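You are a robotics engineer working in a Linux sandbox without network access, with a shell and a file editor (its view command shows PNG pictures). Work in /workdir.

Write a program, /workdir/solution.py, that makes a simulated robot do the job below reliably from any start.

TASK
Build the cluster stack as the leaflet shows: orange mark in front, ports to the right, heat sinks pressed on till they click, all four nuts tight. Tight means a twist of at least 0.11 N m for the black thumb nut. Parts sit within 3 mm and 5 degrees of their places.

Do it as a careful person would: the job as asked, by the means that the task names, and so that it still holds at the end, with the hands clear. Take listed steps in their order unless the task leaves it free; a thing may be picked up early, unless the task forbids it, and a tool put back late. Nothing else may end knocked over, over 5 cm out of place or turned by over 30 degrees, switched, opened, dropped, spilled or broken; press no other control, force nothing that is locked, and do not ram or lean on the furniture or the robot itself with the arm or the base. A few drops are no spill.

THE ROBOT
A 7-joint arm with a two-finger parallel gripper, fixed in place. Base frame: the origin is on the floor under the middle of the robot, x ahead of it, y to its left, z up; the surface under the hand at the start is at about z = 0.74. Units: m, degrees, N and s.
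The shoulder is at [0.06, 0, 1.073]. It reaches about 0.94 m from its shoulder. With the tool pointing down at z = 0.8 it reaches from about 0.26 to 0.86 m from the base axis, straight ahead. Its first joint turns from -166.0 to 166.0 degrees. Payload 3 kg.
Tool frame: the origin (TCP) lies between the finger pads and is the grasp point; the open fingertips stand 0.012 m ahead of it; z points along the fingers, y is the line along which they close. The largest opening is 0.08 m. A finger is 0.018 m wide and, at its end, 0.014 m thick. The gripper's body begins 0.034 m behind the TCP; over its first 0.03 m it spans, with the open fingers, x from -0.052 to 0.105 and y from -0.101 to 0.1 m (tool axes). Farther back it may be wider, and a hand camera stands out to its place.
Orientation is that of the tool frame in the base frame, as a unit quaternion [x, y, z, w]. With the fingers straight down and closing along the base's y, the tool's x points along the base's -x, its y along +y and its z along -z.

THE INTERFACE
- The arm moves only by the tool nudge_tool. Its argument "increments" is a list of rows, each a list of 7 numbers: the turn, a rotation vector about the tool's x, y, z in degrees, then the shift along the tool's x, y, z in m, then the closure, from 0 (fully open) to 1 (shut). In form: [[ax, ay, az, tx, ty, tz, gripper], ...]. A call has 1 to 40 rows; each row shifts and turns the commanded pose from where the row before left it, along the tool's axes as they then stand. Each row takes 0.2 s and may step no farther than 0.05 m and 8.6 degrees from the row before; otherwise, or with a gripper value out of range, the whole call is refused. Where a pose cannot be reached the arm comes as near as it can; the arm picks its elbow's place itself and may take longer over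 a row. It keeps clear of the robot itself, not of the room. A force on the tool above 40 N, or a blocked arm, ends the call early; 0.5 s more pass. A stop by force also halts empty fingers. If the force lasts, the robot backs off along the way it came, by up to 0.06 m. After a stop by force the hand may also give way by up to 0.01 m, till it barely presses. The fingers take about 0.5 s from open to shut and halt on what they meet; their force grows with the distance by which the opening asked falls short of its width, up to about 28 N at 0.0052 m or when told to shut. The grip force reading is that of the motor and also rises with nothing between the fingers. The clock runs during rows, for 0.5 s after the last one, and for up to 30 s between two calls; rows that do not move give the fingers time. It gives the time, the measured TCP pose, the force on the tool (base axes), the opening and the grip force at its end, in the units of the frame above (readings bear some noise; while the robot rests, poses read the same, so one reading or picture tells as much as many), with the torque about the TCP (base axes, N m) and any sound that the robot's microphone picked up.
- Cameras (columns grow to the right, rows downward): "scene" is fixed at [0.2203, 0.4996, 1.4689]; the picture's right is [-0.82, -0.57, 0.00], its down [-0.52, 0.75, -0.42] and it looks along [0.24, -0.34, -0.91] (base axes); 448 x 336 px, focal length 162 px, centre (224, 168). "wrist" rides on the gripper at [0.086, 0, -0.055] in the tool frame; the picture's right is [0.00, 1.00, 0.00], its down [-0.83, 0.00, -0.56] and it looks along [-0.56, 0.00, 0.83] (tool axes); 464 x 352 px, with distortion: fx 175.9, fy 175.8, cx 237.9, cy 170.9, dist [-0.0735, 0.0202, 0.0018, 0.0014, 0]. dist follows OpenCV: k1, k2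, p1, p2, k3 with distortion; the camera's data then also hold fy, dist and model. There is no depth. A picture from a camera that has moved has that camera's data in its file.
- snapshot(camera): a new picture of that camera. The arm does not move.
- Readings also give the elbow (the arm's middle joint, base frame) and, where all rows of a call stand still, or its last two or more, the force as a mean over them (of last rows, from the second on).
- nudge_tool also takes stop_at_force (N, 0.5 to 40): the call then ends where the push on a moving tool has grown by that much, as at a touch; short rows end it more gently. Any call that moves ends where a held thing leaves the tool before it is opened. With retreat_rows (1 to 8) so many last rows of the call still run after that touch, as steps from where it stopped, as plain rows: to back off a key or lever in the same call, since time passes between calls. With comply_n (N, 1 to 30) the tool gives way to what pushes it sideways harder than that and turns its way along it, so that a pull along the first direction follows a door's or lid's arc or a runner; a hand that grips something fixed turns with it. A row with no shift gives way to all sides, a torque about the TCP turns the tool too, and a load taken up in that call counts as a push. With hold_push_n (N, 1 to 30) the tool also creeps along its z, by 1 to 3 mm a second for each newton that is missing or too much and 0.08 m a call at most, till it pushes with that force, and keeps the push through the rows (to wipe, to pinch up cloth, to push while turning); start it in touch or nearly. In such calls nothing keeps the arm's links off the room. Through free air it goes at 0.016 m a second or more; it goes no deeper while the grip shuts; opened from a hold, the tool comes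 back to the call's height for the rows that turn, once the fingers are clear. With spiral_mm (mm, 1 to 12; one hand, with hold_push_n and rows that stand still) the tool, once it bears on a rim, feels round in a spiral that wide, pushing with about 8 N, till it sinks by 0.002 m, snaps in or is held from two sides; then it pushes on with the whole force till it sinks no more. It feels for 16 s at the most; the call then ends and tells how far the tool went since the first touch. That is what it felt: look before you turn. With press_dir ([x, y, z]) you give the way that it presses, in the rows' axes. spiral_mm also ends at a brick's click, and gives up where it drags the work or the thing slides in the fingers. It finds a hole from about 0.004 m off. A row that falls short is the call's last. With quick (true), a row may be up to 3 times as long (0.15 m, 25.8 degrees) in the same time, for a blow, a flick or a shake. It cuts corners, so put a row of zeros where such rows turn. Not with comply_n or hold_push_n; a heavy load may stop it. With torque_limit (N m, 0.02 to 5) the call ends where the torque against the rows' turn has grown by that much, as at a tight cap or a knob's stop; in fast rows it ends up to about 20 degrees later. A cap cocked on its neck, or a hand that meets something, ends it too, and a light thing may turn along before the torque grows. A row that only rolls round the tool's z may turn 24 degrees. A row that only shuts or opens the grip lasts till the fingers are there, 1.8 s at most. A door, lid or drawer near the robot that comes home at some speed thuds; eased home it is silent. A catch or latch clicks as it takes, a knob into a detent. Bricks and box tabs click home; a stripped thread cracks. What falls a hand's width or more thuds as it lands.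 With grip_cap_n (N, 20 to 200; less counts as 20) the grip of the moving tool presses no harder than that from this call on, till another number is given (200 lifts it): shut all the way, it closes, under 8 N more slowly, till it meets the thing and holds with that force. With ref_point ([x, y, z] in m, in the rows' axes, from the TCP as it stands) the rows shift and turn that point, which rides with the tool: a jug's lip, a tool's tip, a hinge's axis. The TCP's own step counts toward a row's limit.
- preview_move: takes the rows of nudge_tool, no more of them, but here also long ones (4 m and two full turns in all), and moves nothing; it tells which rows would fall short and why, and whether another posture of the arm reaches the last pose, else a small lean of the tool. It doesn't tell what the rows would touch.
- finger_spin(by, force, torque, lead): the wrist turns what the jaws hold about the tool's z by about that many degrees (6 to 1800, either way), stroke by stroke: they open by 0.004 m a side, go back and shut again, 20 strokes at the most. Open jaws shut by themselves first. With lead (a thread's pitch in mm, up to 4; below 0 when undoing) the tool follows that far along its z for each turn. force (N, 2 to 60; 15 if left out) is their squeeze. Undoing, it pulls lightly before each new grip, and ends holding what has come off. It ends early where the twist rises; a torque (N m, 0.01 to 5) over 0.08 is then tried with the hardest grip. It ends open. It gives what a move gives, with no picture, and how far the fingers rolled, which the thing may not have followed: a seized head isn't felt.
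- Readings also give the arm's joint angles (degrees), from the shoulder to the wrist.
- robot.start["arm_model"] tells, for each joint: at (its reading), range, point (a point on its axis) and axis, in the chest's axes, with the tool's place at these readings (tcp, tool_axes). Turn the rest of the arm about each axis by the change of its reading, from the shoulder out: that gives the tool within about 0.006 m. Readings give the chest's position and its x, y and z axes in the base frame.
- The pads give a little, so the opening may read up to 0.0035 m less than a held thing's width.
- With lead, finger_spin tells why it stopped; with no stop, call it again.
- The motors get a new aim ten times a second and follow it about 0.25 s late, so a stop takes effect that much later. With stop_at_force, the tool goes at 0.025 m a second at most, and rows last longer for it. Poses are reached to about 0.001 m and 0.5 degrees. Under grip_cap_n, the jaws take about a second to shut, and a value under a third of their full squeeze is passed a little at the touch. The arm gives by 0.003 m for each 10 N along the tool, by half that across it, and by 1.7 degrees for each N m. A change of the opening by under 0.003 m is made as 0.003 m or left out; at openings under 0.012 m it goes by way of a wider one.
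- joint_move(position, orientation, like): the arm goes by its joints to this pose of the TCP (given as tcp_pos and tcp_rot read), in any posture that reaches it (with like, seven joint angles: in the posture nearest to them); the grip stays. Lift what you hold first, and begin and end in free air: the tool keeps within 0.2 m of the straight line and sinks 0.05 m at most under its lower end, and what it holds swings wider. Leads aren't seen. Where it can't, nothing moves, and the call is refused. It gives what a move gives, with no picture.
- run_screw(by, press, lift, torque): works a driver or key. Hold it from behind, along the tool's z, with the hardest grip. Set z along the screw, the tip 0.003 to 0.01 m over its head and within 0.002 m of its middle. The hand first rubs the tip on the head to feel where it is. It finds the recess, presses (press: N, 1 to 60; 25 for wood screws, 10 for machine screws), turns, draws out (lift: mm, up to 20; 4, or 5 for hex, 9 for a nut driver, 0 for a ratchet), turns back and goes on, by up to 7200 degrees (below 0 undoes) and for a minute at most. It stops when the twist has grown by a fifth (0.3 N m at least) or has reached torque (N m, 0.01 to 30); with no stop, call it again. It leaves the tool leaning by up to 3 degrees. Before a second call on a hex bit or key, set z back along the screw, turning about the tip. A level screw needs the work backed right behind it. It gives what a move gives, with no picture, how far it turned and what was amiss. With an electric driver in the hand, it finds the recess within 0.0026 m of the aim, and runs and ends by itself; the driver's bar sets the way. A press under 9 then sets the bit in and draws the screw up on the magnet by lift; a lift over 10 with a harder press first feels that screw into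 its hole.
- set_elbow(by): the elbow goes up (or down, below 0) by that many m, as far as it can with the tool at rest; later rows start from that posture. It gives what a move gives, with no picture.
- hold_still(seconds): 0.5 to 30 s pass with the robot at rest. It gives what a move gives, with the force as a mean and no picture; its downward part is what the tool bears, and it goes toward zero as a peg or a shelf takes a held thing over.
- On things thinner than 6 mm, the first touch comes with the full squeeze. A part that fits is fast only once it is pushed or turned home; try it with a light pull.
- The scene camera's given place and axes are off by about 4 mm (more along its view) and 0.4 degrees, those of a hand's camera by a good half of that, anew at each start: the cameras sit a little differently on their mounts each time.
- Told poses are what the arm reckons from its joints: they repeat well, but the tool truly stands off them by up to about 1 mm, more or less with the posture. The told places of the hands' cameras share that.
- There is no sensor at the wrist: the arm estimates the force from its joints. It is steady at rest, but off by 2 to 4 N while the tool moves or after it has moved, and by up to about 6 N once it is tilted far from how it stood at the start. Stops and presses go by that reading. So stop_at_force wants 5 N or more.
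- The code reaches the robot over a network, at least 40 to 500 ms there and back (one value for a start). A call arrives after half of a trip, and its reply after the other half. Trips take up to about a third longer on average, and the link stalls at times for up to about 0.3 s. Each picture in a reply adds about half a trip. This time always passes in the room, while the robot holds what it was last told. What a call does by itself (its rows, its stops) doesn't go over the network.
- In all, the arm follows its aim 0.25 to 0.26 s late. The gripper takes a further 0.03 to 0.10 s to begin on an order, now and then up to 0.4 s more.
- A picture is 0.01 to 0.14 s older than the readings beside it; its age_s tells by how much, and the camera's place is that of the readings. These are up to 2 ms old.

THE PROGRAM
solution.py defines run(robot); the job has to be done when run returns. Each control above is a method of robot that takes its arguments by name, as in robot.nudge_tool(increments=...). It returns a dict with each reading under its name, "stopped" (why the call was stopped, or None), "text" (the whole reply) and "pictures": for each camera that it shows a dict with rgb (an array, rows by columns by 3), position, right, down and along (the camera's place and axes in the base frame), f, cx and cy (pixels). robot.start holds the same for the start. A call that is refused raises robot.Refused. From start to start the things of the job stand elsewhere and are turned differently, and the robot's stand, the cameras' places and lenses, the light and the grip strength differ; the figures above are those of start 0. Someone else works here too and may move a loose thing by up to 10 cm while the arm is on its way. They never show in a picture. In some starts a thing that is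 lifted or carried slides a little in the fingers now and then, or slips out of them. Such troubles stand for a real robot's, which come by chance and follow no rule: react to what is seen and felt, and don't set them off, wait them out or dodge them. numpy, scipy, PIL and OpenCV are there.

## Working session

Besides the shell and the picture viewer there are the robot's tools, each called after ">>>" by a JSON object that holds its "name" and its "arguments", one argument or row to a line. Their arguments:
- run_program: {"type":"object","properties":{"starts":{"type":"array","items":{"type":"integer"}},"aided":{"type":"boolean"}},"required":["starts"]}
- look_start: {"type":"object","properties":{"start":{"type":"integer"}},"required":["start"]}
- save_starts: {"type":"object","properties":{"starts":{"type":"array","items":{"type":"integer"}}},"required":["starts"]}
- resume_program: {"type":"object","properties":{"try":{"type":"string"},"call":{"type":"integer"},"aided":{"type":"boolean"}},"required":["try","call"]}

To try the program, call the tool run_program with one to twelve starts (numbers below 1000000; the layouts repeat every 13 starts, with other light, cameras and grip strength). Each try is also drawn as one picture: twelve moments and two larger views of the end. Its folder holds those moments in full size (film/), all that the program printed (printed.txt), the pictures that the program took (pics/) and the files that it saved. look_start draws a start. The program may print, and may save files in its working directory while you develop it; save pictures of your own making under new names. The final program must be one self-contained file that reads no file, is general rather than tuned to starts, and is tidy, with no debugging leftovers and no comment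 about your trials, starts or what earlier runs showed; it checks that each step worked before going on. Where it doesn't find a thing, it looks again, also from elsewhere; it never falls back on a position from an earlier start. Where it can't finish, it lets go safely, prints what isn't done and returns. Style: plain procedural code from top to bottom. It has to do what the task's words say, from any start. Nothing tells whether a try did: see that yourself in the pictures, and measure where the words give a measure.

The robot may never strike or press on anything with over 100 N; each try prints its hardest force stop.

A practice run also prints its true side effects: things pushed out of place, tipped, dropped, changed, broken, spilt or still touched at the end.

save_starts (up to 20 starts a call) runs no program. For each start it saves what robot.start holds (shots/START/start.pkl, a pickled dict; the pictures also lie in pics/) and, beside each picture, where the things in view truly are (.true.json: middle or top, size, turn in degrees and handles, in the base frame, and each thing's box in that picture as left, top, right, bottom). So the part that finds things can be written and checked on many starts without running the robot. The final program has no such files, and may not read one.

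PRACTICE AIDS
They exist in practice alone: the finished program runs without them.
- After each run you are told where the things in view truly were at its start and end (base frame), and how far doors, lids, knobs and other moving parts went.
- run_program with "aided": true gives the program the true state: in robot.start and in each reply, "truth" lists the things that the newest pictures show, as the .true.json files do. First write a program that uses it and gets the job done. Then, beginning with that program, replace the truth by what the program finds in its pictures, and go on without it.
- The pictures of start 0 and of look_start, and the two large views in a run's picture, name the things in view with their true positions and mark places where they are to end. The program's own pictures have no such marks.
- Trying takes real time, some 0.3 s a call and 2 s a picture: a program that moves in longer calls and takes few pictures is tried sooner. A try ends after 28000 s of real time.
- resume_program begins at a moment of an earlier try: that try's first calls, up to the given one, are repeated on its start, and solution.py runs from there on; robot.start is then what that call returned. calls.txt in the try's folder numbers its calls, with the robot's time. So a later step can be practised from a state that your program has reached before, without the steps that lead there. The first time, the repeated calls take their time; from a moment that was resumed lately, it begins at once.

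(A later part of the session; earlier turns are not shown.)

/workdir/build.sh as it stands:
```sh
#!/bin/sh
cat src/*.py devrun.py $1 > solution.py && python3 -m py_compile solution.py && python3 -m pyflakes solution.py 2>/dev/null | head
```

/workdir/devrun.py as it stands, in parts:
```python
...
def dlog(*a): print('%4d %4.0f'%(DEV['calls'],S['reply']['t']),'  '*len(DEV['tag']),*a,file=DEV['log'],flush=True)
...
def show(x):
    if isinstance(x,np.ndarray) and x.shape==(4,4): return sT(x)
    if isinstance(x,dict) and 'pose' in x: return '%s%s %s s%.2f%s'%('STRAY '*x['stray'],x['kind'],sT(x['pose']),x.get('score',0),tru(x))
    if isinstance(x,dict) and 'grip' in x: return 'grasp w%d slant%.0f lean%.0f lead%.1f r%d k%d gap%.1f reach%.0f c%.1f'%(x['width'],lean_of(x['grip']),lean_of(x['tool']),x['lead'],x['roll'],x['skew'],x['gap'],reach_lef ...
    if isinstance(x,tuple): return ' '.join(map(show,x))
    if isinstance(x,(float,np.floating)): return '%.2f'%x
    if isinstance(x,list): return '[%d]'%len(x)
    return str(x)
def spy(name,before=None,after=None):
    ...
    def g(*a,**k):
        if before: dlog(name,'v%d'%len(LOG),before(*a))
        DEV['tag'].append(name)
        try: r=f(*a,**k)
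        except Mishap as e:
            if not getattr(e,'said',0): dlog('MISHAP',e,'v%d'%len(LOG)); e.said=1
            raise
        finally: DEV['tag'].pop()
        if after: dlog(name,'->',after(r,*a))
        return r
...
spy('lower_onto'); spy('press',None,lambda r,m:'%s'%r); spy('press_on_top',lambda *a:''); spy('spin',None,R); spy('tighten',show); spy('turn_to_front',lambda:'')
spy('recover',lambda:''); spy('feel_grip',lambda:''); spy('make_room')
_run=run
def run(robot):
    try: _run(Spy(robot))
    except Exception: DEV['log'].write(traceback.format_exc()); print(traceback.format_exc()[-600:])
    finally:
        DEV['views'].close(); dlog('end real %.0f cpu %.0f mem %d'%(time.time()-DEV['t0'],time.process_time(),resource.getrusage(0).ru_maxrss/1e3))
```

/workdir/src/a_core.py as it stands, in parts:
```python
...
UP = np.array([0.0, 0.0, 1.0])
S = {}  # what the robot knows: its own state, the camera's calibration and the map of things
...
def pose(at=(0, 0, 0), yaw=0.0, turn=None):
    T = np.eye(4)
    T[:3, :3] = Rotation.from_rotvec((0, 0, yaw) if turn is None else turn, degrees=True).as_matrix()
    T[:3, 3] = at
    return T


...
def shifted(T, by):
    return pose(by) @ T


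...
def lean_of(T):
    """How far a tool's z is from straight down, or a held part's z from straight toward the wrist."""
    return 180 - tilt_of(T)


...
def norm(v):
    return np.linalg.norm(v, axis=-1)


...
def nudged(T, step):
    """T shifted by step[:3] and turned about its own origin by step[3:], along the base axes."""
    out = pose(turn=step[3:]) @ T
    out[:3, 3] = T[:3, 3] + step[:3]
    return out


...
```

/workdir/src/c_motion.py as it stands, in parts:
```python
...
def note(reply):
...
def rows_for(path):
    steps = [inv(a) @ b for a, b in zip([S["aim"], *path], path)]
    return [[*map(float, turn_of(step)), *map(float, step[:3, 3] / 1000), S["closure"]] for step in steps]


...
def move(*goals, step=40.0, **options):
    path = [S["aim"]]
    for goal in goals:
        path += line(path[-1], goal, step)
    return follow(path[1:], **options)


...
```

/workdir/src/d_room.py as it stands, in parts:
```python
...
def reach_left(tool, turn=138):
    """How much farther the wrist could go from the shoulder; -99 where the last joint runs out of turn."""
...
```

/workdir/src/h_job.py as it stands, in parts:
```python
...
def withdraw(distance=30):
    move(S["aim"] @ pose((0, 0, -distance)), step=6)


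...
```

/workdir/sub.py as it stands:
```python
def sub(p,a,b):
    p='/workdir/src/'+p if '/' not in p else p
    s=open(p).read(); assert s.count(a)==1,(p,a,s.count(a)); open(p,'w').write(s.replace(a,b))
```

```bash
cd /workdir; cat > inject.py <<'E'


# ---- dev fault injection (not part of the final program)
P_DROP={'green':.8,'blue':.8,'cover':.9,'sink':.5,'spacer':.25,'nut':.4}; P_ODD=.25
_follow=follow; _install=install; _spin=spin
def install(kind,seat):
    if 'dice' not in DEV: DEV['dice']=np.random.default_rng(int(S['robot'].start['pictures']['wrist']['rgb'].sum()))
    if DEV.get('step')!=len(S['stack']): DEV['step']=len(S['stack']); DEV['drop']=DEV['dice'].random()<P_DROP[kind]; DEV['late']=DEV['dice'].random()<.2
    _install(kind,seat)
def follow(path,opening=None,rest=0,**o):
    d=DEV.get('dice')
    if S['held'] and DEV.get('drop') and not o and 'take' not in DEV['tag'] and opening is None and ((len(path)<4 and 'line_up' in DEV['tag']) if DEV['late'] else len(path)>6):
        DEV['drop']=False; k=int(len(path)*d.random()**.6); w=S['held']['width']; odd=d.random()<P_ODD and not DEV['late']
        if odd:
            k=min(k,3); _follow(path[:k+1]); T=S['aim']
            up=shifted(T,(S['table']+120-T[2,3])*UP); move(up)
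            Ts=[nudged(up,np.r_[0,0,0,up[:3,1]*s*d.uniform(25,45)]) for s in d.permutation([-1,1])]
            move(next((T for T in Ts if reach_left(T)>40),up)); path=[S['aim']]; k=0
        elif k: _follow(path[:k])
        tail=[path[k]]*3; rows=rows_for(tail)
        for r in rows: r[6]=float(np.clip(1-(w+10)/80,0,1))
        dlog('INJECT',S['held']['kind'],'odd' if odd else '%d/%d'%(k,len(path)),'at',S['aim'][:3,3],'from stack %.0f'%norm(S['aim'][:2,3]-S['base']['pose'][:2,3]))
        note(S['robot'].nudge_tool(increments=rows)); S['aim']=tail[-1]
        return _follow([tail[-1]]*2)
    return _follow(path,opening,rest,**o)
def spin():
    note(S['robot'].finger_spin(by=180,lead=0.7,torque=0.15,force=15)); S['aim'],S['closure']=S['tool'],1-S['opening']/80; withdraw()
    turn=-45-S['reply']['joint angles'][6]; follow([S['aim']@pose(yaw=turn*s) for s in np.linspace(0,1,int(abs(turn)/15)+2)])
def turn_to_front(): pass
def tighten(seat): pass
E
python3 - <<'E'
from sub import sub
sub('./devrun.py',"spy('recover',lambda:'');","spy('drag',show); spy('plan_drag',None,lambda r,t:'%s %s lean %.0f'%(r[0],r[1][:3,3],lean_of(r[1]))); spy('recover',lambda:'');")
sub('./devrun.py',"r%d k%d gap","r%d k%d  gap")
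sub('./devrun.py',"""    finally:
        DEV['views']""","""    finally:
        DEV['views']""")
s=open('devrun.py').read()
s=s.replace("def run(robot):\n    try: _run","import builtins\ndef print(*a,**k):\n    if 'file' in k or 'Not done' in a[0] or 'built' in a[0] or 'Error' in a[0]: builtins.print(*a,**k)\ndef run(robot):\n    try: _run")
open('devrun.py','w').write(s)
E
sh build.sh inject.py
```

```text
(no output)
```

>>> {"name": "run_program", "arguments": {
  "starts": [43,44,46,47,48,49,52,55],
  "aided": true
}}

```text
start 43: the program ran to its end; ended at 916 s after 468 calls; force stops 0; side effects: none; picture: runs/028_start43/film.png
truly, at the start (base frame, m): cluster base middle [0.663, 0.104, 0.781], turned -100.0 degrees; green node board middle [0.709, -0.189, 0.749], turned 173.0 degrees; white spacer middle [0.746, 0.152, 0.751], turned -53.0 degrees; white spacer middle [0.671, 0.212, 0.751], turned 170.0 degrees; white spacer middle [0.777, 0.024, 0.751], turned 135.0 degrees; white spacer middle [0.783, -0.053, 0.751], turned 106.0 degrees; blue node board middle [0.921, -0.096, 0.768], turned 65.0 degrees; white spacer middle [0.789, 0.16, 0.751], turned -28.0 degrees; white spacer middle [0.747, 0.255, 0.751], turned 152.0 degrees; vented cover middle [0.907, 0.013, 0.758], turned -81.0 degrees; clip-on heat sink middle [0.826, -0.041, 0.747], turned -165.0 degrees; clip-on heat sink middle [0.814, -0.18, 0.747], turned -127.0 degrees; black thumb nut middle [0.619, -0.004, 0.745], turned 109.0 degrees; black thumb nut middle [0.709, -0.008, 0.745], turned -72.0 degrees; black thumb nut middle [0.634, -0.06, 0.745], turned -112.0 degrees; black thumb nut middle [0.621, -0.199, 0.745], turned -75.0 degrees
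truly, at the end (base frame, m): cluster base middle [0.663, 0.104, 0.781], turned -100.0 degrees; green node board middle [0.663, 0.102, 0.771], turned -100.0 degrees; white spacer middle [0.677, 0.061, 0.775], turned 3.0 degrees; white spacer middle [0.692, 0.138, 0.775], turned 143.0 degrees; white spacer middle [0.783, -0.053, 0.751], turned 106.0 degrees; blue node board middle [0.925, -0.081, 0.764], turned 103.0 degrees; white spacer middle [0.798, 0.078, 0.751], turned -179.0 degrees; white spacer middle [0.634, 0.069, 0.775], turned 173.0 degrees; vented cover middle [0.907, 0.013, 0.758], turned -81.0 degrees; clip-on heat sink middle [0.662, 0.112, 0.771], turned -100.0 degrees; clip-on heat sink middle [0.814, -0.18, 0.747], turned -127.0 degrees; black thumb nut middle [0.709, -0.008, 0.745], turned -72.0 degrees; cluster leaflet middle [1.096, -0.022, 0.873], turned -95.0 degrees; board rest middle [0.907, 0.013, 0.748], turned -81.0 degrees
truly, parts that move: kitchen scale tare button slides from 0 (shut) to 2 (open) mm: -0 at the start, -0 to -0 on the way, -0 at the end
Not done: blue, sink, spacer, spacer, spacer, spacer, cover, nut, nut, nut, nut

start 44: the program ran to its end; ended at 964 s after 537 calls; force stops 0; side effects: none; picture: runs/028_start44/film.png
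truly, at the start (base frame, m): cluster base middle [0.667, 0.281, 0.781], turned 37.0 degrees; green node board middle [0.757, 0.132, 0.755], turned 38.0 degrees; white spacer middle [0.468, 0.517, 0.751], turned -49.0 degrees; white spacer middle [0.347, 0.424, 0.751], turned 99.0 degrees; white spacer middle [0.459, 0.327, 0.751], turned 4.0 degrees; white spacer middle [0.586, 0.398, 0.751], turned -152.0 degrees; blue node board middle [0.725, 0.453, 0.765], turned -50.0 degrees; white spacer middle [0.596, 0.214, 0.751], turned -4.0 degrees; white spacer middle [0.536, 0.485, 0.751], turned 145.0 degrees; white spacer middle [0.474, 0.405, 0.751], turned -1.0 degrees; white spacer middle [0.583, 0.331, 0.751], turned 39.0 degrees; vented cover middle [0.808, 0.355, 0.758], turned -50.0 degrees; clip-on heat sink middle [0.755, 0.24, 0.747], turned -34.0 degrees; clip-on heat sink middle [0.852, 0.216, 0.747], turned -72.0 degrees; black thumb nut middle [0.681, 0.176, 0.745], turned -45.0 degrees; black thumb nut middle [0.612, 0.171, 0.745], turned -25.0 degrees
truly, at the end (base frame, m): cluster base middle [0.642, 0.299, 0.781], turned 12.0 degrees; green node board middle [0.561, 0.549, 0.749], turned 160.0 degrees; white spacer middle [0.468, 0.517, 0.751], turned -49.0 degrees; white spacer middle [0.586, 0.398, 0.751], turned -152.0 degrees; blue node board middle [0.725, 0.453, 0.765], turned -50.0 degrees; white spacer middle [0.536, 0.485, 0.751], turned 145.0 degrees; vented cover middle [0.808, 0.355, 0.758], turned -50.0 degrees; grey tray middle [0.385, 0.64, 0.752], turned -45.0 degrees; board rest middle [0.808, 0.355, 0.748], turned -50.0 degrees; cluster leaflet middle [0.924, 0.495, 0.873], turned -43.0 degrees
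truly, parts that move: kitchen scale tare button slides from 0 (shut) to 2 (open) mm: -0 at the start, -0 to -0 on the way, -0 at the end
Not done: green, sink, spacer, spacer, spacer, spacer, blue, sink, spacer, spacer, spacer, spacer, cover, nut, nut, nut, nut

start 46: the program ran to its end; ended at 3155 s after 1487 calls; force stops 0; side effects: none; picture: runs/028_start46/film.png
truly, at the start (base frame, m): cluster base middle [0.415, 0.299, 0.781], turned 132.0 degrees; green node board middle [0.678, 0.279, 0.763], turned 31.0 degrees; white spacer middle [0.358, 0.441, 0.751], turned -74.0 degrees; white spacer middle [0.541, 0.476, 0.751], turned 17.0 degrees; white spacer middle [0.604, 0.402, 0.751], turned 32.0 degrees; white spacer middle [0.486, 0.441, 0.751], turned -68.0 degrees; blue node board middle [0.758, 0.398, 0.76], turned 126.0 degrees; white spacer middle [0.496, 0.503, 0.751], turned 6.0 degrees; white spacer middle [0.676, 0.509, 0.751], turned 11.0 degrees; white spacer middle [0.239, 0.525, 0.751], turned 110.0 degrees; white spacer middle [0.47, 0.374, 0.751], turned -25.0 degrees; vented cover middle [0.598, 0.508, 0.758], turned -41.0 degrees; clip-on heat sink middle [0.664, 0.289, 0.747], turned -36.0 degrees; clip-on heat sink middle [0.721, 0.248, 0.747], turned -36.0 degrees; black thumb nut middle [0.567, 0.31, 0.745], turned -59.0 degrees; black thumb nut middle [0.527, 0.206, 0.745], turned -35.0 degrees
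truly, at the end (base frame, m): cluster base middle [0.414, 0.298, 0.781], turned 132.0 degrees; green node board middle [0.414, 0.299, 0.771], turned 132.0 degrees; blue node board middle [0.414, 0.298, 0.794], turned 132.0 degrees; vented cover middle [0.414, 0.298, 0.811], turned -48.0 degrees; grey tray middle [0.244, 0.711, 0.752], turned -45.0 degrees; board rest middle [0.598, 0.508, 0.748], turned -41.0 degrees; cluster leaflet middle [0.782, 0.623, 0.873], turned -52.0 degrees
truly, parts that move: kitchen scale tare button slides from 0 (shut) to 2 (open) mm: -0 at the start, -0 to -0 on the way, -0 at the end
Not done: nut

start 47: the program ran to its end; ended at 2895 s after 1369 calls; force stops 0; side effects: none; picture: runs/028_start47/film.png
truly, at the start (base frame, m): cluster base middle [0.493, 0.3, 0.781], turned -33.0 degrees; green node board middle [0.768, 0.222, 0.749], turned -125.0 degrees; white spacer middle [0.462, 0.208, 0.751], turned 154.0 degrees; white spacer middle [0.448, 0.421, 0.751], turned 164.0 degrees; white spacer middle [0.402, 0.371, 0.751], turned 146.0 degrees; blue node board middle [0.461, 0.573, 0.749], turned -121.0 degrees; white spacer middle [0.355, 0.524, 0.751], turned -116.0 degrees; white spacer middle [0.549, 0.548, 0.751], turned 104.0 degrees; white spacer middle [0.36, 0.425, 0.751], turned 50.0 degrees; vented cover middle [0.626, 0.407, 0.758], turned -45.0 degrees; clip-on heat sink middle [0.619, 0.236, 0.747], turned -36.0 degrees; clip-on heat sink middle [0.695, 0.189, 0.747], turned -59.0 degrees; black thumb nut middle [0.653, 0.209, 0.745], turned 86.0 degrees; black thumb nut middle [0.657, 0.132, 0.745], turned -78.0 degrees; grey tray middle [0.244, 0.64, 0.752], turned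 -45.0 degrees
truly, at the end (base frame, m): cluster base middle [0.507, 0.31, 0.781], turned -17.0 degrees; green node board middle [0.508, 0.31, 0.771], turned -17.0 degrees; white spacer middle [0.476, 0.343, 0.798], turned 163.0 degrees; white spacer middle [0.464, 0.3, 0.775], turned 85.0 degrees; blue node board middle [0.508, 0.311, 0.794], turned -17.0 degrees; white spacer middle [0.463, 0.301, 0.798], turned -147.0 degrees; white spacer middle [0.476, 0.342, 0.775], turned -131.0 degrees; vented cover middle [0.507, 0.311, 0.811], turned -17.0 degrees; black thumb nut middle [0.551, 0.32, 0.822], turned 108.0 degrees; black thumb nut middle [0.476, 0.343, 0.822], turned -48.0 degrees; black thumb nut middle [0.315, 0.39, 0.745], turned 48.0 degrees; black thumb nut middle [0.463, 0.3, 0.822], turned -158.0 degrees; grey tray middle [0.244, 0.64, 0.752], turned -45.0 degrees; board rest middle [0.626, 0.407, 0.748], turned -45.0 degrees
truly, parts that move: kitchen scale tare button slides from 0 (shut) to 2 (open) mm: -0 at the start, -0 to -0 on the way, -0 at the end
Not done: nut

start 48: the program ran to its end; ended at 2409 s after 1363 calls; force stops 0; side effects: none; picture: runs/028_start48/film.png
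truly, at the start (base frame, m): cluster base middle [0.438, 0.512, 0.781], turned -115.0 degrees; green node board middle [0.6, 0.327, 0.754], turned 79.0 degrees; white spacer middle [0.354, 0.576, 0.751], turned -13.0 degrees; white spacer middle [0.282, 0.704, 0.751], turned -72.0 degrees; white spacer middle [0.3, 0.543, 0.751], turned 76.0 degrees; blue node board middle [0.446, 0.712, 0.765], turned -48.0 degrees; white spacer middle [0.222, 0.647, 0.751], turned 75.0 degrees; white spacer middle [0.509, 0.732, 0.751], turned 144.0 degrees; white spacer middle [0.559, 0.507, 0.751], turned 159.0 degrees; white spacer middle [0.25, 0.732, 0.751], turned 89.0 degrees; vented cover middle [0.533, 0.617, 0.758], turned -48.0 degrees; clip-on heat sink middle [0.543, 0.43, 0.747], turned -56.0 degrees; clip-on heat sink middle [0.637, 0.413, 0.747], turned -177.0 degrees; black thumb nut middle [0.457, 0.361, 0.745], turned -28.0 degrees; black thumb nut middle [0.494, 0.381, 0.745], turned -57.0 degrees; black thumb nut middle [0.465, 0.314, 0.745], turned -27.0 degrees
truly, at the end (base frame, m): 
truly, parts that move: charger lid turns from 0 (shut) to 110 (open) degrees: -0 at the start, -0 to -0 on the way, -0 at the end; kitchen scale tare button slides from 0 (shut) to 2 (open) mm: -0 at the start, -0 to -0 on the way, -0 at the end
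Not done: nut, nut

start 49: the program ran to its end; ended at 462 s after 293 calls; force stops 0; side effects: none; picture: runs/028_start49/film.png
truly, at the start (base frame, m): cluster base middle [0.37, 0.413, 0.781], turned 107.0 degrees; green node board middle [0.707, 0.617, 0.757], turned -129.0 degrees; white spacer middle [0.361, 0.56, 0.751], turned -97.0 degrees; white spacer middle [0.279, 0.487, 0.751], turned 156.0 degrees; white spacer middle [0.177, 0.453, 0.751], turned -149.0 degrees; blue node board middle [0.268, 0.641, 0.762], turned 147.0 degrees; white spacer middle [0.27, 0.357, 0.751], turned 152.0 degrees; white spacer middle [0.262, 0.562, 0.751], turned 15.0 degrees; white spacer middle [0.203, 0.485, 0.751], turned -170.0 degrees; white spacer middle [0.482, 0.574, 0.751], turned 84.0 degrees; vented cover middle [0.443, 0.636, 0.758], turned 3.0 degrees; clip-on heat sink middle [0.629, 0.488, 0.747], turned 29.0 degrees; clip-on heat sink middle [0.676, 0.569, 0.747], turned 14.0 degrees; grey tray middle [0.02, 0.525, 0.752], turned 0.0 degrees
truly, at the end (base frame, m): cluster base middle [0.37, 0.413, 0.781], turned 107.0 degrees; green node board middle [0.371, 0.414, 0.771], turned 107.0 degrees; white spacer middle [0.361, 0.56, 0.751], turned -97.0 degrees; white spacer middle [0.195, 0.545, 0.751], turned 62.0 degrees; white spacer middle [0.177, 0.453, 0.751], turned -149.0 degrees; blue node board middle [0.268, 0.641, 0.762], turned 147.0 degrees; white spacer middle [0.338, 0.445, 0.775], turned 160.0 degrees; white spacer middle [0.262, 0.562, 0.751], turned 15.0 degrees; white spacer middle [0.203, 0.485, 0.751], turned -170.0 degrees; vented cover middle [0.443, 0.636, 0.758], turned 3.0 degrees; clip-on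 heat sink middle [0.375, 0.406, 0.771], turned 107.0 degrees; clip-on heat sink middle [0.676, 0.569, 0.747], turned 14.0 degrees; grey tray middle [0.02, 0.525, 0.752], turned 0.0 degrees; board rest middle [0.443, 0.636, 0.748], turned 3.0 degrees
truly, parts that move: kitchen scale tare button slides from 0 (shut) to 2 (open) mm: -0 at the start, -0 to -0 on the way, -0 at the end
Not done: spacer, spacer, spacer, blue, sink, spacer, spacer, spacer, spacer, cover, nut, nut, nut, nut

start 52: the program ran to its end; ended at 1694 s after 892 calls; force stops 0; side effects: none; picture: runs/028_start52/film.png
truly, at the start (base frame, m): cluster base middle [0.344, 0.427, 0.781], turned 120.0 degrees; green node board middle [0.473, 0.31, 0.749], turned -74.0 degrees; white spacer middle [0.293, 0.634, 0.751], turned 78.0 degrees; white spacer middle [0.168, 0.523, 0.751], turned 51.0 degrees; white spacer middle [0.391, 0.565, 0.751], turned 43.0 degrees; white spacer middle [0.262, 0.742, 0.751], turned -74.0 degrees; blue node board middle [0.481, 0.644, 0.765], turned 133.0 degrees; white spacer middle [0.22, 0.511, 0.751], turned -76.0 degrees; white spacer middle [0.186, 0.586, 0.751], turned 39.0 degrees; white spacer middle [0.245, 0.665, 0.751], turned -21.0 degrees; white spacer middle [0.469, 0.522, 0.751], turned -88.0 degrees; vented cover middle [0.572, 0.569, 0.758], turned -45.0 degrees; clip-on heat sink middle [0.526, 0.398, 0.747], turned -125.0 degrees; clip-on heat sink middle [0.627, 0.423, 0.747], turned 119.0 degrees; black thumb nut middle [0.516, 0.475, 0.745], turned 66.0 degrees; black thumb nut middle [0.569, 0.371, 0.745], turned -71.0 degrees
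truly, at the end (base frame, m): cluster base middle [0.344, 0.426, 0.781], turned 119.0 degrees; green node board middle [0.344, 0.427, 0.771], turned 119.0 degrees; blue node board middle [0.344, 0.427, 0.794], turned 119.0 degrees; vented cover middle [0.345, 0.425, 0.811], turned -61.0 degrees; clip-on heat sink middle [0.35, 0.42, 0.795], turned 120.0 degrees; black thumb nut middle [0.344, 0.471, 0.822], turned -107.0 degrees; black thumb nut middle [0.344, 0.381, 0.822], turned 133.0 degrees; black thumb nut middle [0.306, 0.449, 0.822], turned 144.0 degrees; black thumb nut middle [0.382, 0.403, 0.822], turned -180.0 degrees; board rest middle [0.572, 0.569, 0.748], turned -45.0 degrees
truly, parts that move: kitchen scale tare button slides from 0 (shut) to 2 (open) mm: -0 at the start, -0 to -0 on the way, -0 at the end; charger lid turns from 0 (shut) to 110 (open) degrees: -0 at the start, -0 to -0 on the way, -0 at the end
The stack is built and its nuts are tight.

start 55: the program ran to its end; ended at 487 s after 298 calls; force stops 0; side effects: none; picture: runs/028_start55/film.png
truly, at the start (base frame, m): cluster base middle [0.726, 0.013, 0.781], turned 78.0 degrees; green node board middle [0.882, -0.201, 0.757], turned -74.0 degrees; white spacer middle [0.621, 0.233, 0.751], turned 29.0 degrees; white spacer middle [0.576, 0.048, 0.751], turned 153.0 degrees; white spacer middle [0.652, 0.255, 0.751], turned -105.0 degrees; white spacer middle [0.652, -0.096, 0.751], turned 60.0 degrees; blue node board middle [0.741, -0.166, 0.749], turned -113.0 degrees; white spacer middle [0.864, 0.216, 0.751], turned 139.0 degrees; white spacer middle [0.62, -0.11, 0.751], turned -155.0 degrees; white spacer middle [0.841, 0.183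, 0.751], turned -75.0 degrees; white spacer middle [0.665, 0.15, 0.751], turned 107.0 degrees; vented cover middle [0.894, -0.045, 0.758], turned -79.0 degrees; clip-on heat sink middle [0.796, -0.113, 0.747], turned -120.0 degrees; clip-on heat sink middle [0.852, -0.249, 0.747], turned 103.0 degrees; black thumb nut middle [0.636, -0.033, 0.745], turned -93.0 degrees; black thumb nut middle [0.704, -0.134, 0.745], turned -15.0 degrees
truly, at the end (base frame, m): cluster base middle [0.726, 0.013, 0.781], turned 78.0 degrees; green node board middle [0.727, 0.014, 0.771], turned 78.0 degrees; white spacer middle [0.621, 0.233, 0.751], turned 29.0 degrees; white spacer middle [0.576, 0.048, 0.751], turned 153.0 degrees; white spacer middle [0.652, 0.255, 0.751], turned -105.0 degrees; white spacer middle [0.652, -0.096, 0.751], turned 60.0 degrees; blue node board middle [0.741, -0.166, 0.749], turned -113.0 degrees; white spacer middle [0.864, 0.216, 0.751], turned 139.0 degrees; white spacer middle [0.62, -0.11, 0.751], turned -155.0 degrees; white spacer middle [0.841, 0.183, 0.751], turned -75.0 degrees; white spacer middle [0.665, 0.15, 0.751], turned 107.0 degrees; vented cover middle [0.894, -0.045, 0.758], turned -79.0 degrees; clip-on heat sink middle [0.803, -0.041, 0.747], turned -126.0 degrees; clip-on heat sink middle [0.851, -0.251, 0.747], turned 100.0 degrees; black thumb nut middle [0.704, -0.134, 0.745], turned -15.0 degrees; black thumb nut middle [0.745, -0.229, 0.745], turned -62.0 degrees
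truly, parts that move: kitchen scale tare button slides from 0 (shut) to 2 (open) mm: -0 at the start, -0 to -0 on the way, -0 at the end
Not done: sink, spacer, spacer, spacer, spacer, blue, sink, spacer, spacer, spacer, spacer, cover, nut, nut, nut, nut
```

```bash
cd /workdir && ls && cat lg.sh && cat build.sh && wc -l src/*.py && cat inject.py devrun.py
```

```text
__pycache__
ba.py
ba2.pkl
body.py
body10.py
body14.py
build.sh
dev.py
devrun.py
explib.py
far.py
flat.py
inject.py
joint.py
lg.sh
lib10.py
lib15.py
maps.py
mkmaps.py
mont.py
moved.py
o.py
o1.txt
o2.py
o2.txt
pics
plantest.py
q.py
runs
shots
solution.py
src
src_v1
start0
stray.py
sub.py
t1.py
t2.py
v
vis0.py
#!/bin/sh
# lg.sh run start from to  (call numbers), compact
awk -v a=${3:-0} -v b=${4:-99999} '$1>=a && $1<=b' runs/$1_start$2/log.txt | sed 's/the force on the tool changed by as much as was aske/force/; s/nudge_tool stopped in//; s/  */ /g' | cut -c1-${W:-170}
#!/bin/sh
cat src/*.py devrun.py $1 > solution.py && python3 -m py_compile solution.py && python3 -m pyflakes solution.py 2>/dev/null | head
  285 src/a_core.py
  129 src/b_models.py
  133 src/c_motion.py
  154 src/d_room.py
  208 src/e_find.py
  216 src/e_stray.py
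  194 src/f_plan.py
  237 src/g_map.py
  394 src/h_job.py
 1950 total


# ---- dev fault injection (not part of the final program)
P_DROP={'green':.8,'blue':.8,'cover':.9,'sink':.5,'spacer':.25,'nut':.4}; P_ODD=.25
_follow=follow; _install=install; _spin=spin
def install(kind,seat):
    if 'dice' not in DEV: DEV['dice']=np.random.default_rng(int(S['robot'].start['pictures']['wrist']['rgb'].sum()))
    if DEV.get('step')!=len(S['stack']): DEV['step']=len(S['stack']); DEV['drop']=DEV['dice'].random()<P_DROP[kind]; DEV['late']=DEV['dice'].random()<.2
    _install(kind,seat)
def follow(path,opening=None,rest=0,**o):
    d=DEV.get('dice')
    if S['held'] and DEV.get('drop') and not o and 'take' not in DEV['tag'] and opening is None and ((len(path)<4 and 'line_up' in DEV['tag']) if DEV['late'] else len(path)>6):
        DEV['drop']=False; k=int(len(path)*d.random()**.6); w=S['held']['width']; odd=d.random()<P_ODD and not DEV['late']
        if odd:
            k=min(k,3); _follow(path[:k+1]); T=S['aim']
            up=shifted(T,(S['table']+120-T[2,3])*UP); move(up)
            Ts=[nudged(up,np.r_[0,0,0,up[:3,1]*s*d.uniform(25,45)]) for s in d.permutation([-1,1])]
            move(next((T for T in Ts if reach_left(T)>40),up)); path=[S['aim']]; k=0
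        elif k: _follow(path[:k])
        tail=[path[k]]*3; rows=rows_for(tail)
        for r in rows: r[6]=float(np.clip(1-(w+10)/80,0,1))
        dlog('INJECT',S['held']['kind'],'odd' if odd else '%d/%d'%(k,len(path)),'at',S['aim'][:3,3],'from stack %.0f'%norm(S['aim'][:2,3]-S['base']['pose'][:2,3]))
        note(S['robot'].nudge_tool(increments=rows)); S['aim']=tail[-1]
        return _follow([tail[-1]]*2)
    return _follow(path,opening,rest,**o)
def spin():
    note(S['robot'].finger_spin(by=180,lead=0.7,torque=0.15,force=15)); S['aim'],S['closure']=S['tool'],1-S['opening']/80; withdraw()
    turn=-45-S['reply']['joint angles'][6]; follow([S['aim']@pose(yaw=turn*s) for s in np.linspace(0,1,int(abs(turn)/15)+2)])
def turn_to_front(): pass
def tighten(seat): pass


# ---- dev logging (not part of the final program)
import pickle,time,traceback,resource
np.set_printoptions(precision=1,suppress=True,linewidth=200)
LOG=[]; DEV={'tag':[],'truths':[],'calls':0,'t0':time.time(),'log':open('log.txt','w'),'views':open('views.pk2','wb')}
def dlog(*a): print('%4d %4.0f'%(DEV['calls'],S['reply']['t']),'  '*len(DEV['tag']),*a,file=DEV['log'],flush=True)
class Spy:
    def __init__(s,r): s.r=r; s.start=r.start; s.Refused=r.Refused
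    def __getattr__(s,k):
        f=getattr(s.r,k)
        def g(**kw):
            DEV['calls']+=1; r=f(**kw)
            if k=='snapshot': DEV['truth']=r.get('truth'); DEV['truths'].append(DEV['truth'])
            elif k=='preview_move': DEV.get('pv',0)<6 and dlog('preview',r['text'][:200]); DEV['pv']=DEV.get('pv',0)+1
            elif r.get('stopped') or 'heard' in r or ('out of reach' in r['text'] and k!='set_elbow') or k=='finger_spin' or 'torque_limit' in kw:
                dlog('!',k,str(r.get('stopped'))[:70],r.get('heard',''),'REACH' if 'out of reach' in r['text'] else '','F',r['ft_force'],'w',r['width'],'at',np.array(r['tcp_pos'])*1000,r.get('fingers rolled',''),'q7',r['joint angles'][6],'Tz',S['reply']['ft_torque'][2],r['ft_torque'][2])
            return r
        return g
_look=look
def look():
    v=_look()
    LOG.append(0); pickle.dump(dict({k:x for k,x in v.items() if k!='colours'},rgb=cv2.imencode('.jpg',np.uint8(v['rgb']),[cv2.IMWRITE_JPEG_QUALITY,98,cv2.IMWRITE_JPEG_SAMPLING_FACTOR,cv2.IMWRITE_JPEG_SAMPLING_FACTOR_444])[1],tag='/'.join(DEV['tag']),call=DEV['calls'],lens=S['lens_shift'],truth=DEV.get('truth'),state=state()),DEV['views'])
    v['n']=len(LOG)-1
    return v
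def state(): return pickle.dumps({k:S.get(k) for k in('lens_shift','mount','table','desk','base','stack','loose','held','astray','gain','closure','aim')})
def sT(T): return 'None' if T is None else '%s y%.1f t%.1f'%(T[:3,3],yaw_of(T),tilt_of(T))
NAMES={'green':'green node board','blue':'blue node board','cover':'vented cover','spacer':'white spacer','sink':'clip-on heat sink','nut':'black thumb nut'}
def tru(x):
    L=[t for tr in DEV['truths'][-4:] for t in tr or [] if t['name']==NAMES.get(x['kind'])]
    if not L or not x['stray']: return ''
    t=min(L,key=lambda t:norm(np.array(t['centre'])*1000-middle_of(x))); return ' |true d%s t%s y%s'%(np.array(t['centre'])*1000-middle_of(x),t['tilt'],t['yaw'])
def show(x):
    if isinstance(x,np.ndarray) and x.shape==(4,4): return sT(x)
    if isinstance(x,dict) and 'pose' in x: return '%s%s %s s%.2f%s'%('STRAY '*x['stray'],x['kind'],sT(x['pose']),x.get('score',0),tru(x))
    if isinstance(x,dict) and 'grip' in x: return 'grasp w%d slant%.0f lean%.0f lead%.1f r%d k%d  gap%.1f reach%.0f c%.1f'%(x['width'],lean_of(x['grip']),lean_of(x['tool']),x['lead'],x['roll'],x['skew'],x['gap'],reach_left(x['tool']),x['cost'])
    if isinstance(x,tuple): return ' '.join(map(show,x))
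    if isinstance(x,(float,np.floating)): return '%.2f'%x
    if isinstance(x,list): return '[%d]'%len(x)
    return str(x)
def spy(name,before=None,after=None):
    f=globals()[name]
    def g(*a,**k):
        if before: dlog(name,'v%d'%len(LOG),before(*a))
        DEV['tag'].append(name)
        try: r=f(*a,**k)
        except Mishap as e:
            if not getattr(e,'said',0): dlog('MISHAP',e,'v%d'%len(LOG)); e.said=1
            raise
        finally: DEV['tag'].pop()
        if after: dlog(name,'->',after(r,*a))
        return r
    globals()[name]=g
R=lambda r,*a:show(r)
def mapline(*a): return ' '.join('%s(%.0f,%.0f|%.1f)'%(t['kind'][:3],*t['pose'][:2,3],t['score']) for t in S['loose'])
spy('calibrate',None,lambda r,b:'%s %s lens %s %s'%(r,show(b),S['lens_shift'][:3,3],turn_of(S['lens_shift'])))
spy('survey',show,mapline); spy('locate',None,R); spy('gets_shut_in'); _pg=plan_grasp; spy('plan_grasp',None,R); _pg2=plan_grasp; plan_grasp=lambda *a:(_pg if 'gets_shut_in' in DEV['tag'] else _pg2)(*a); spy('take'); spy('put_aside',lambda *a:'')
spy('install',lambda k,s:'%s %s real %.0f'%(k,s[:3,3],time.time()-DEV['t0'])); spy('fit_stack',None,lambda r,v:'v%d n%d %s %.2f'%(v[-1]['n'],len(v),sT(inv(S['base']['pose'])@r[0]),r[1]))
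_tg=track_grip
def track_grip(v):
    r=_tg(v); g=S['held']['grip']
    if r[0]>.5 or r[1]<.7 or DEV['tag'][-1:]==['take']: dlog('grip v%d moved %.2f sup %.2f %s lean %.1f'%(v[-1]['n'],*r,g[:3,3],lean_of(g)))
    return r
spy('line_up',None,lambda r,*a:'v%d'%len(LOG)); spy('find_astray',lambda:show(S['astray']),lambda r:show(S['loose'][-1])); spy('search',show,mapline)
spy('detect_strays',None,lambda r,V,k,*a:'v%d-%d '%(V[0]['n'],V[-1]['n'])+' ; '.join(map(show,r[:3])))
spy('fit_seated',None,lambda r,V,k,*a:'v%d %s %s %.2f'%(V[-1]['n'],k,sT(r),S['support']))
spy('lower_onto'); spy('press',None,lambda r,m:'%s'%r); spy('press_on_top',lambda *a:''); spy('spin',None,R); spy('tighten',show); spy('turn_to_front',lambda:'')
spy('drag',show); spy('plan_drag',None,lambda r,t:'%s %s lean %.0f'%(r[0],r[1][:3,3],lean_of(r[1]))); spy('recover',lambda:''); spy('feel_grip',lambda:''); spy('make_room')
_run=run
import builtins
def print(*a,**k):
    if 'file' in k or 'Not done' in a[0] or 'built' in a[0] or 'Error' in a[0]: builtins.print(*a,**k)
def run(robot):
    try: _run(Spy(robot))
    except Exception: DEV['log'].write(traceback.format_exc()); print(traceback.format_exc()[-600:])
    finally:
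        DEV['views'].close(); dlog('end real %.0f cpu %.0f mem %d'%(time.time()-DEV['t0'],time.process_time(),resource.getrusage(0).ru_maxrss/1e3))
```

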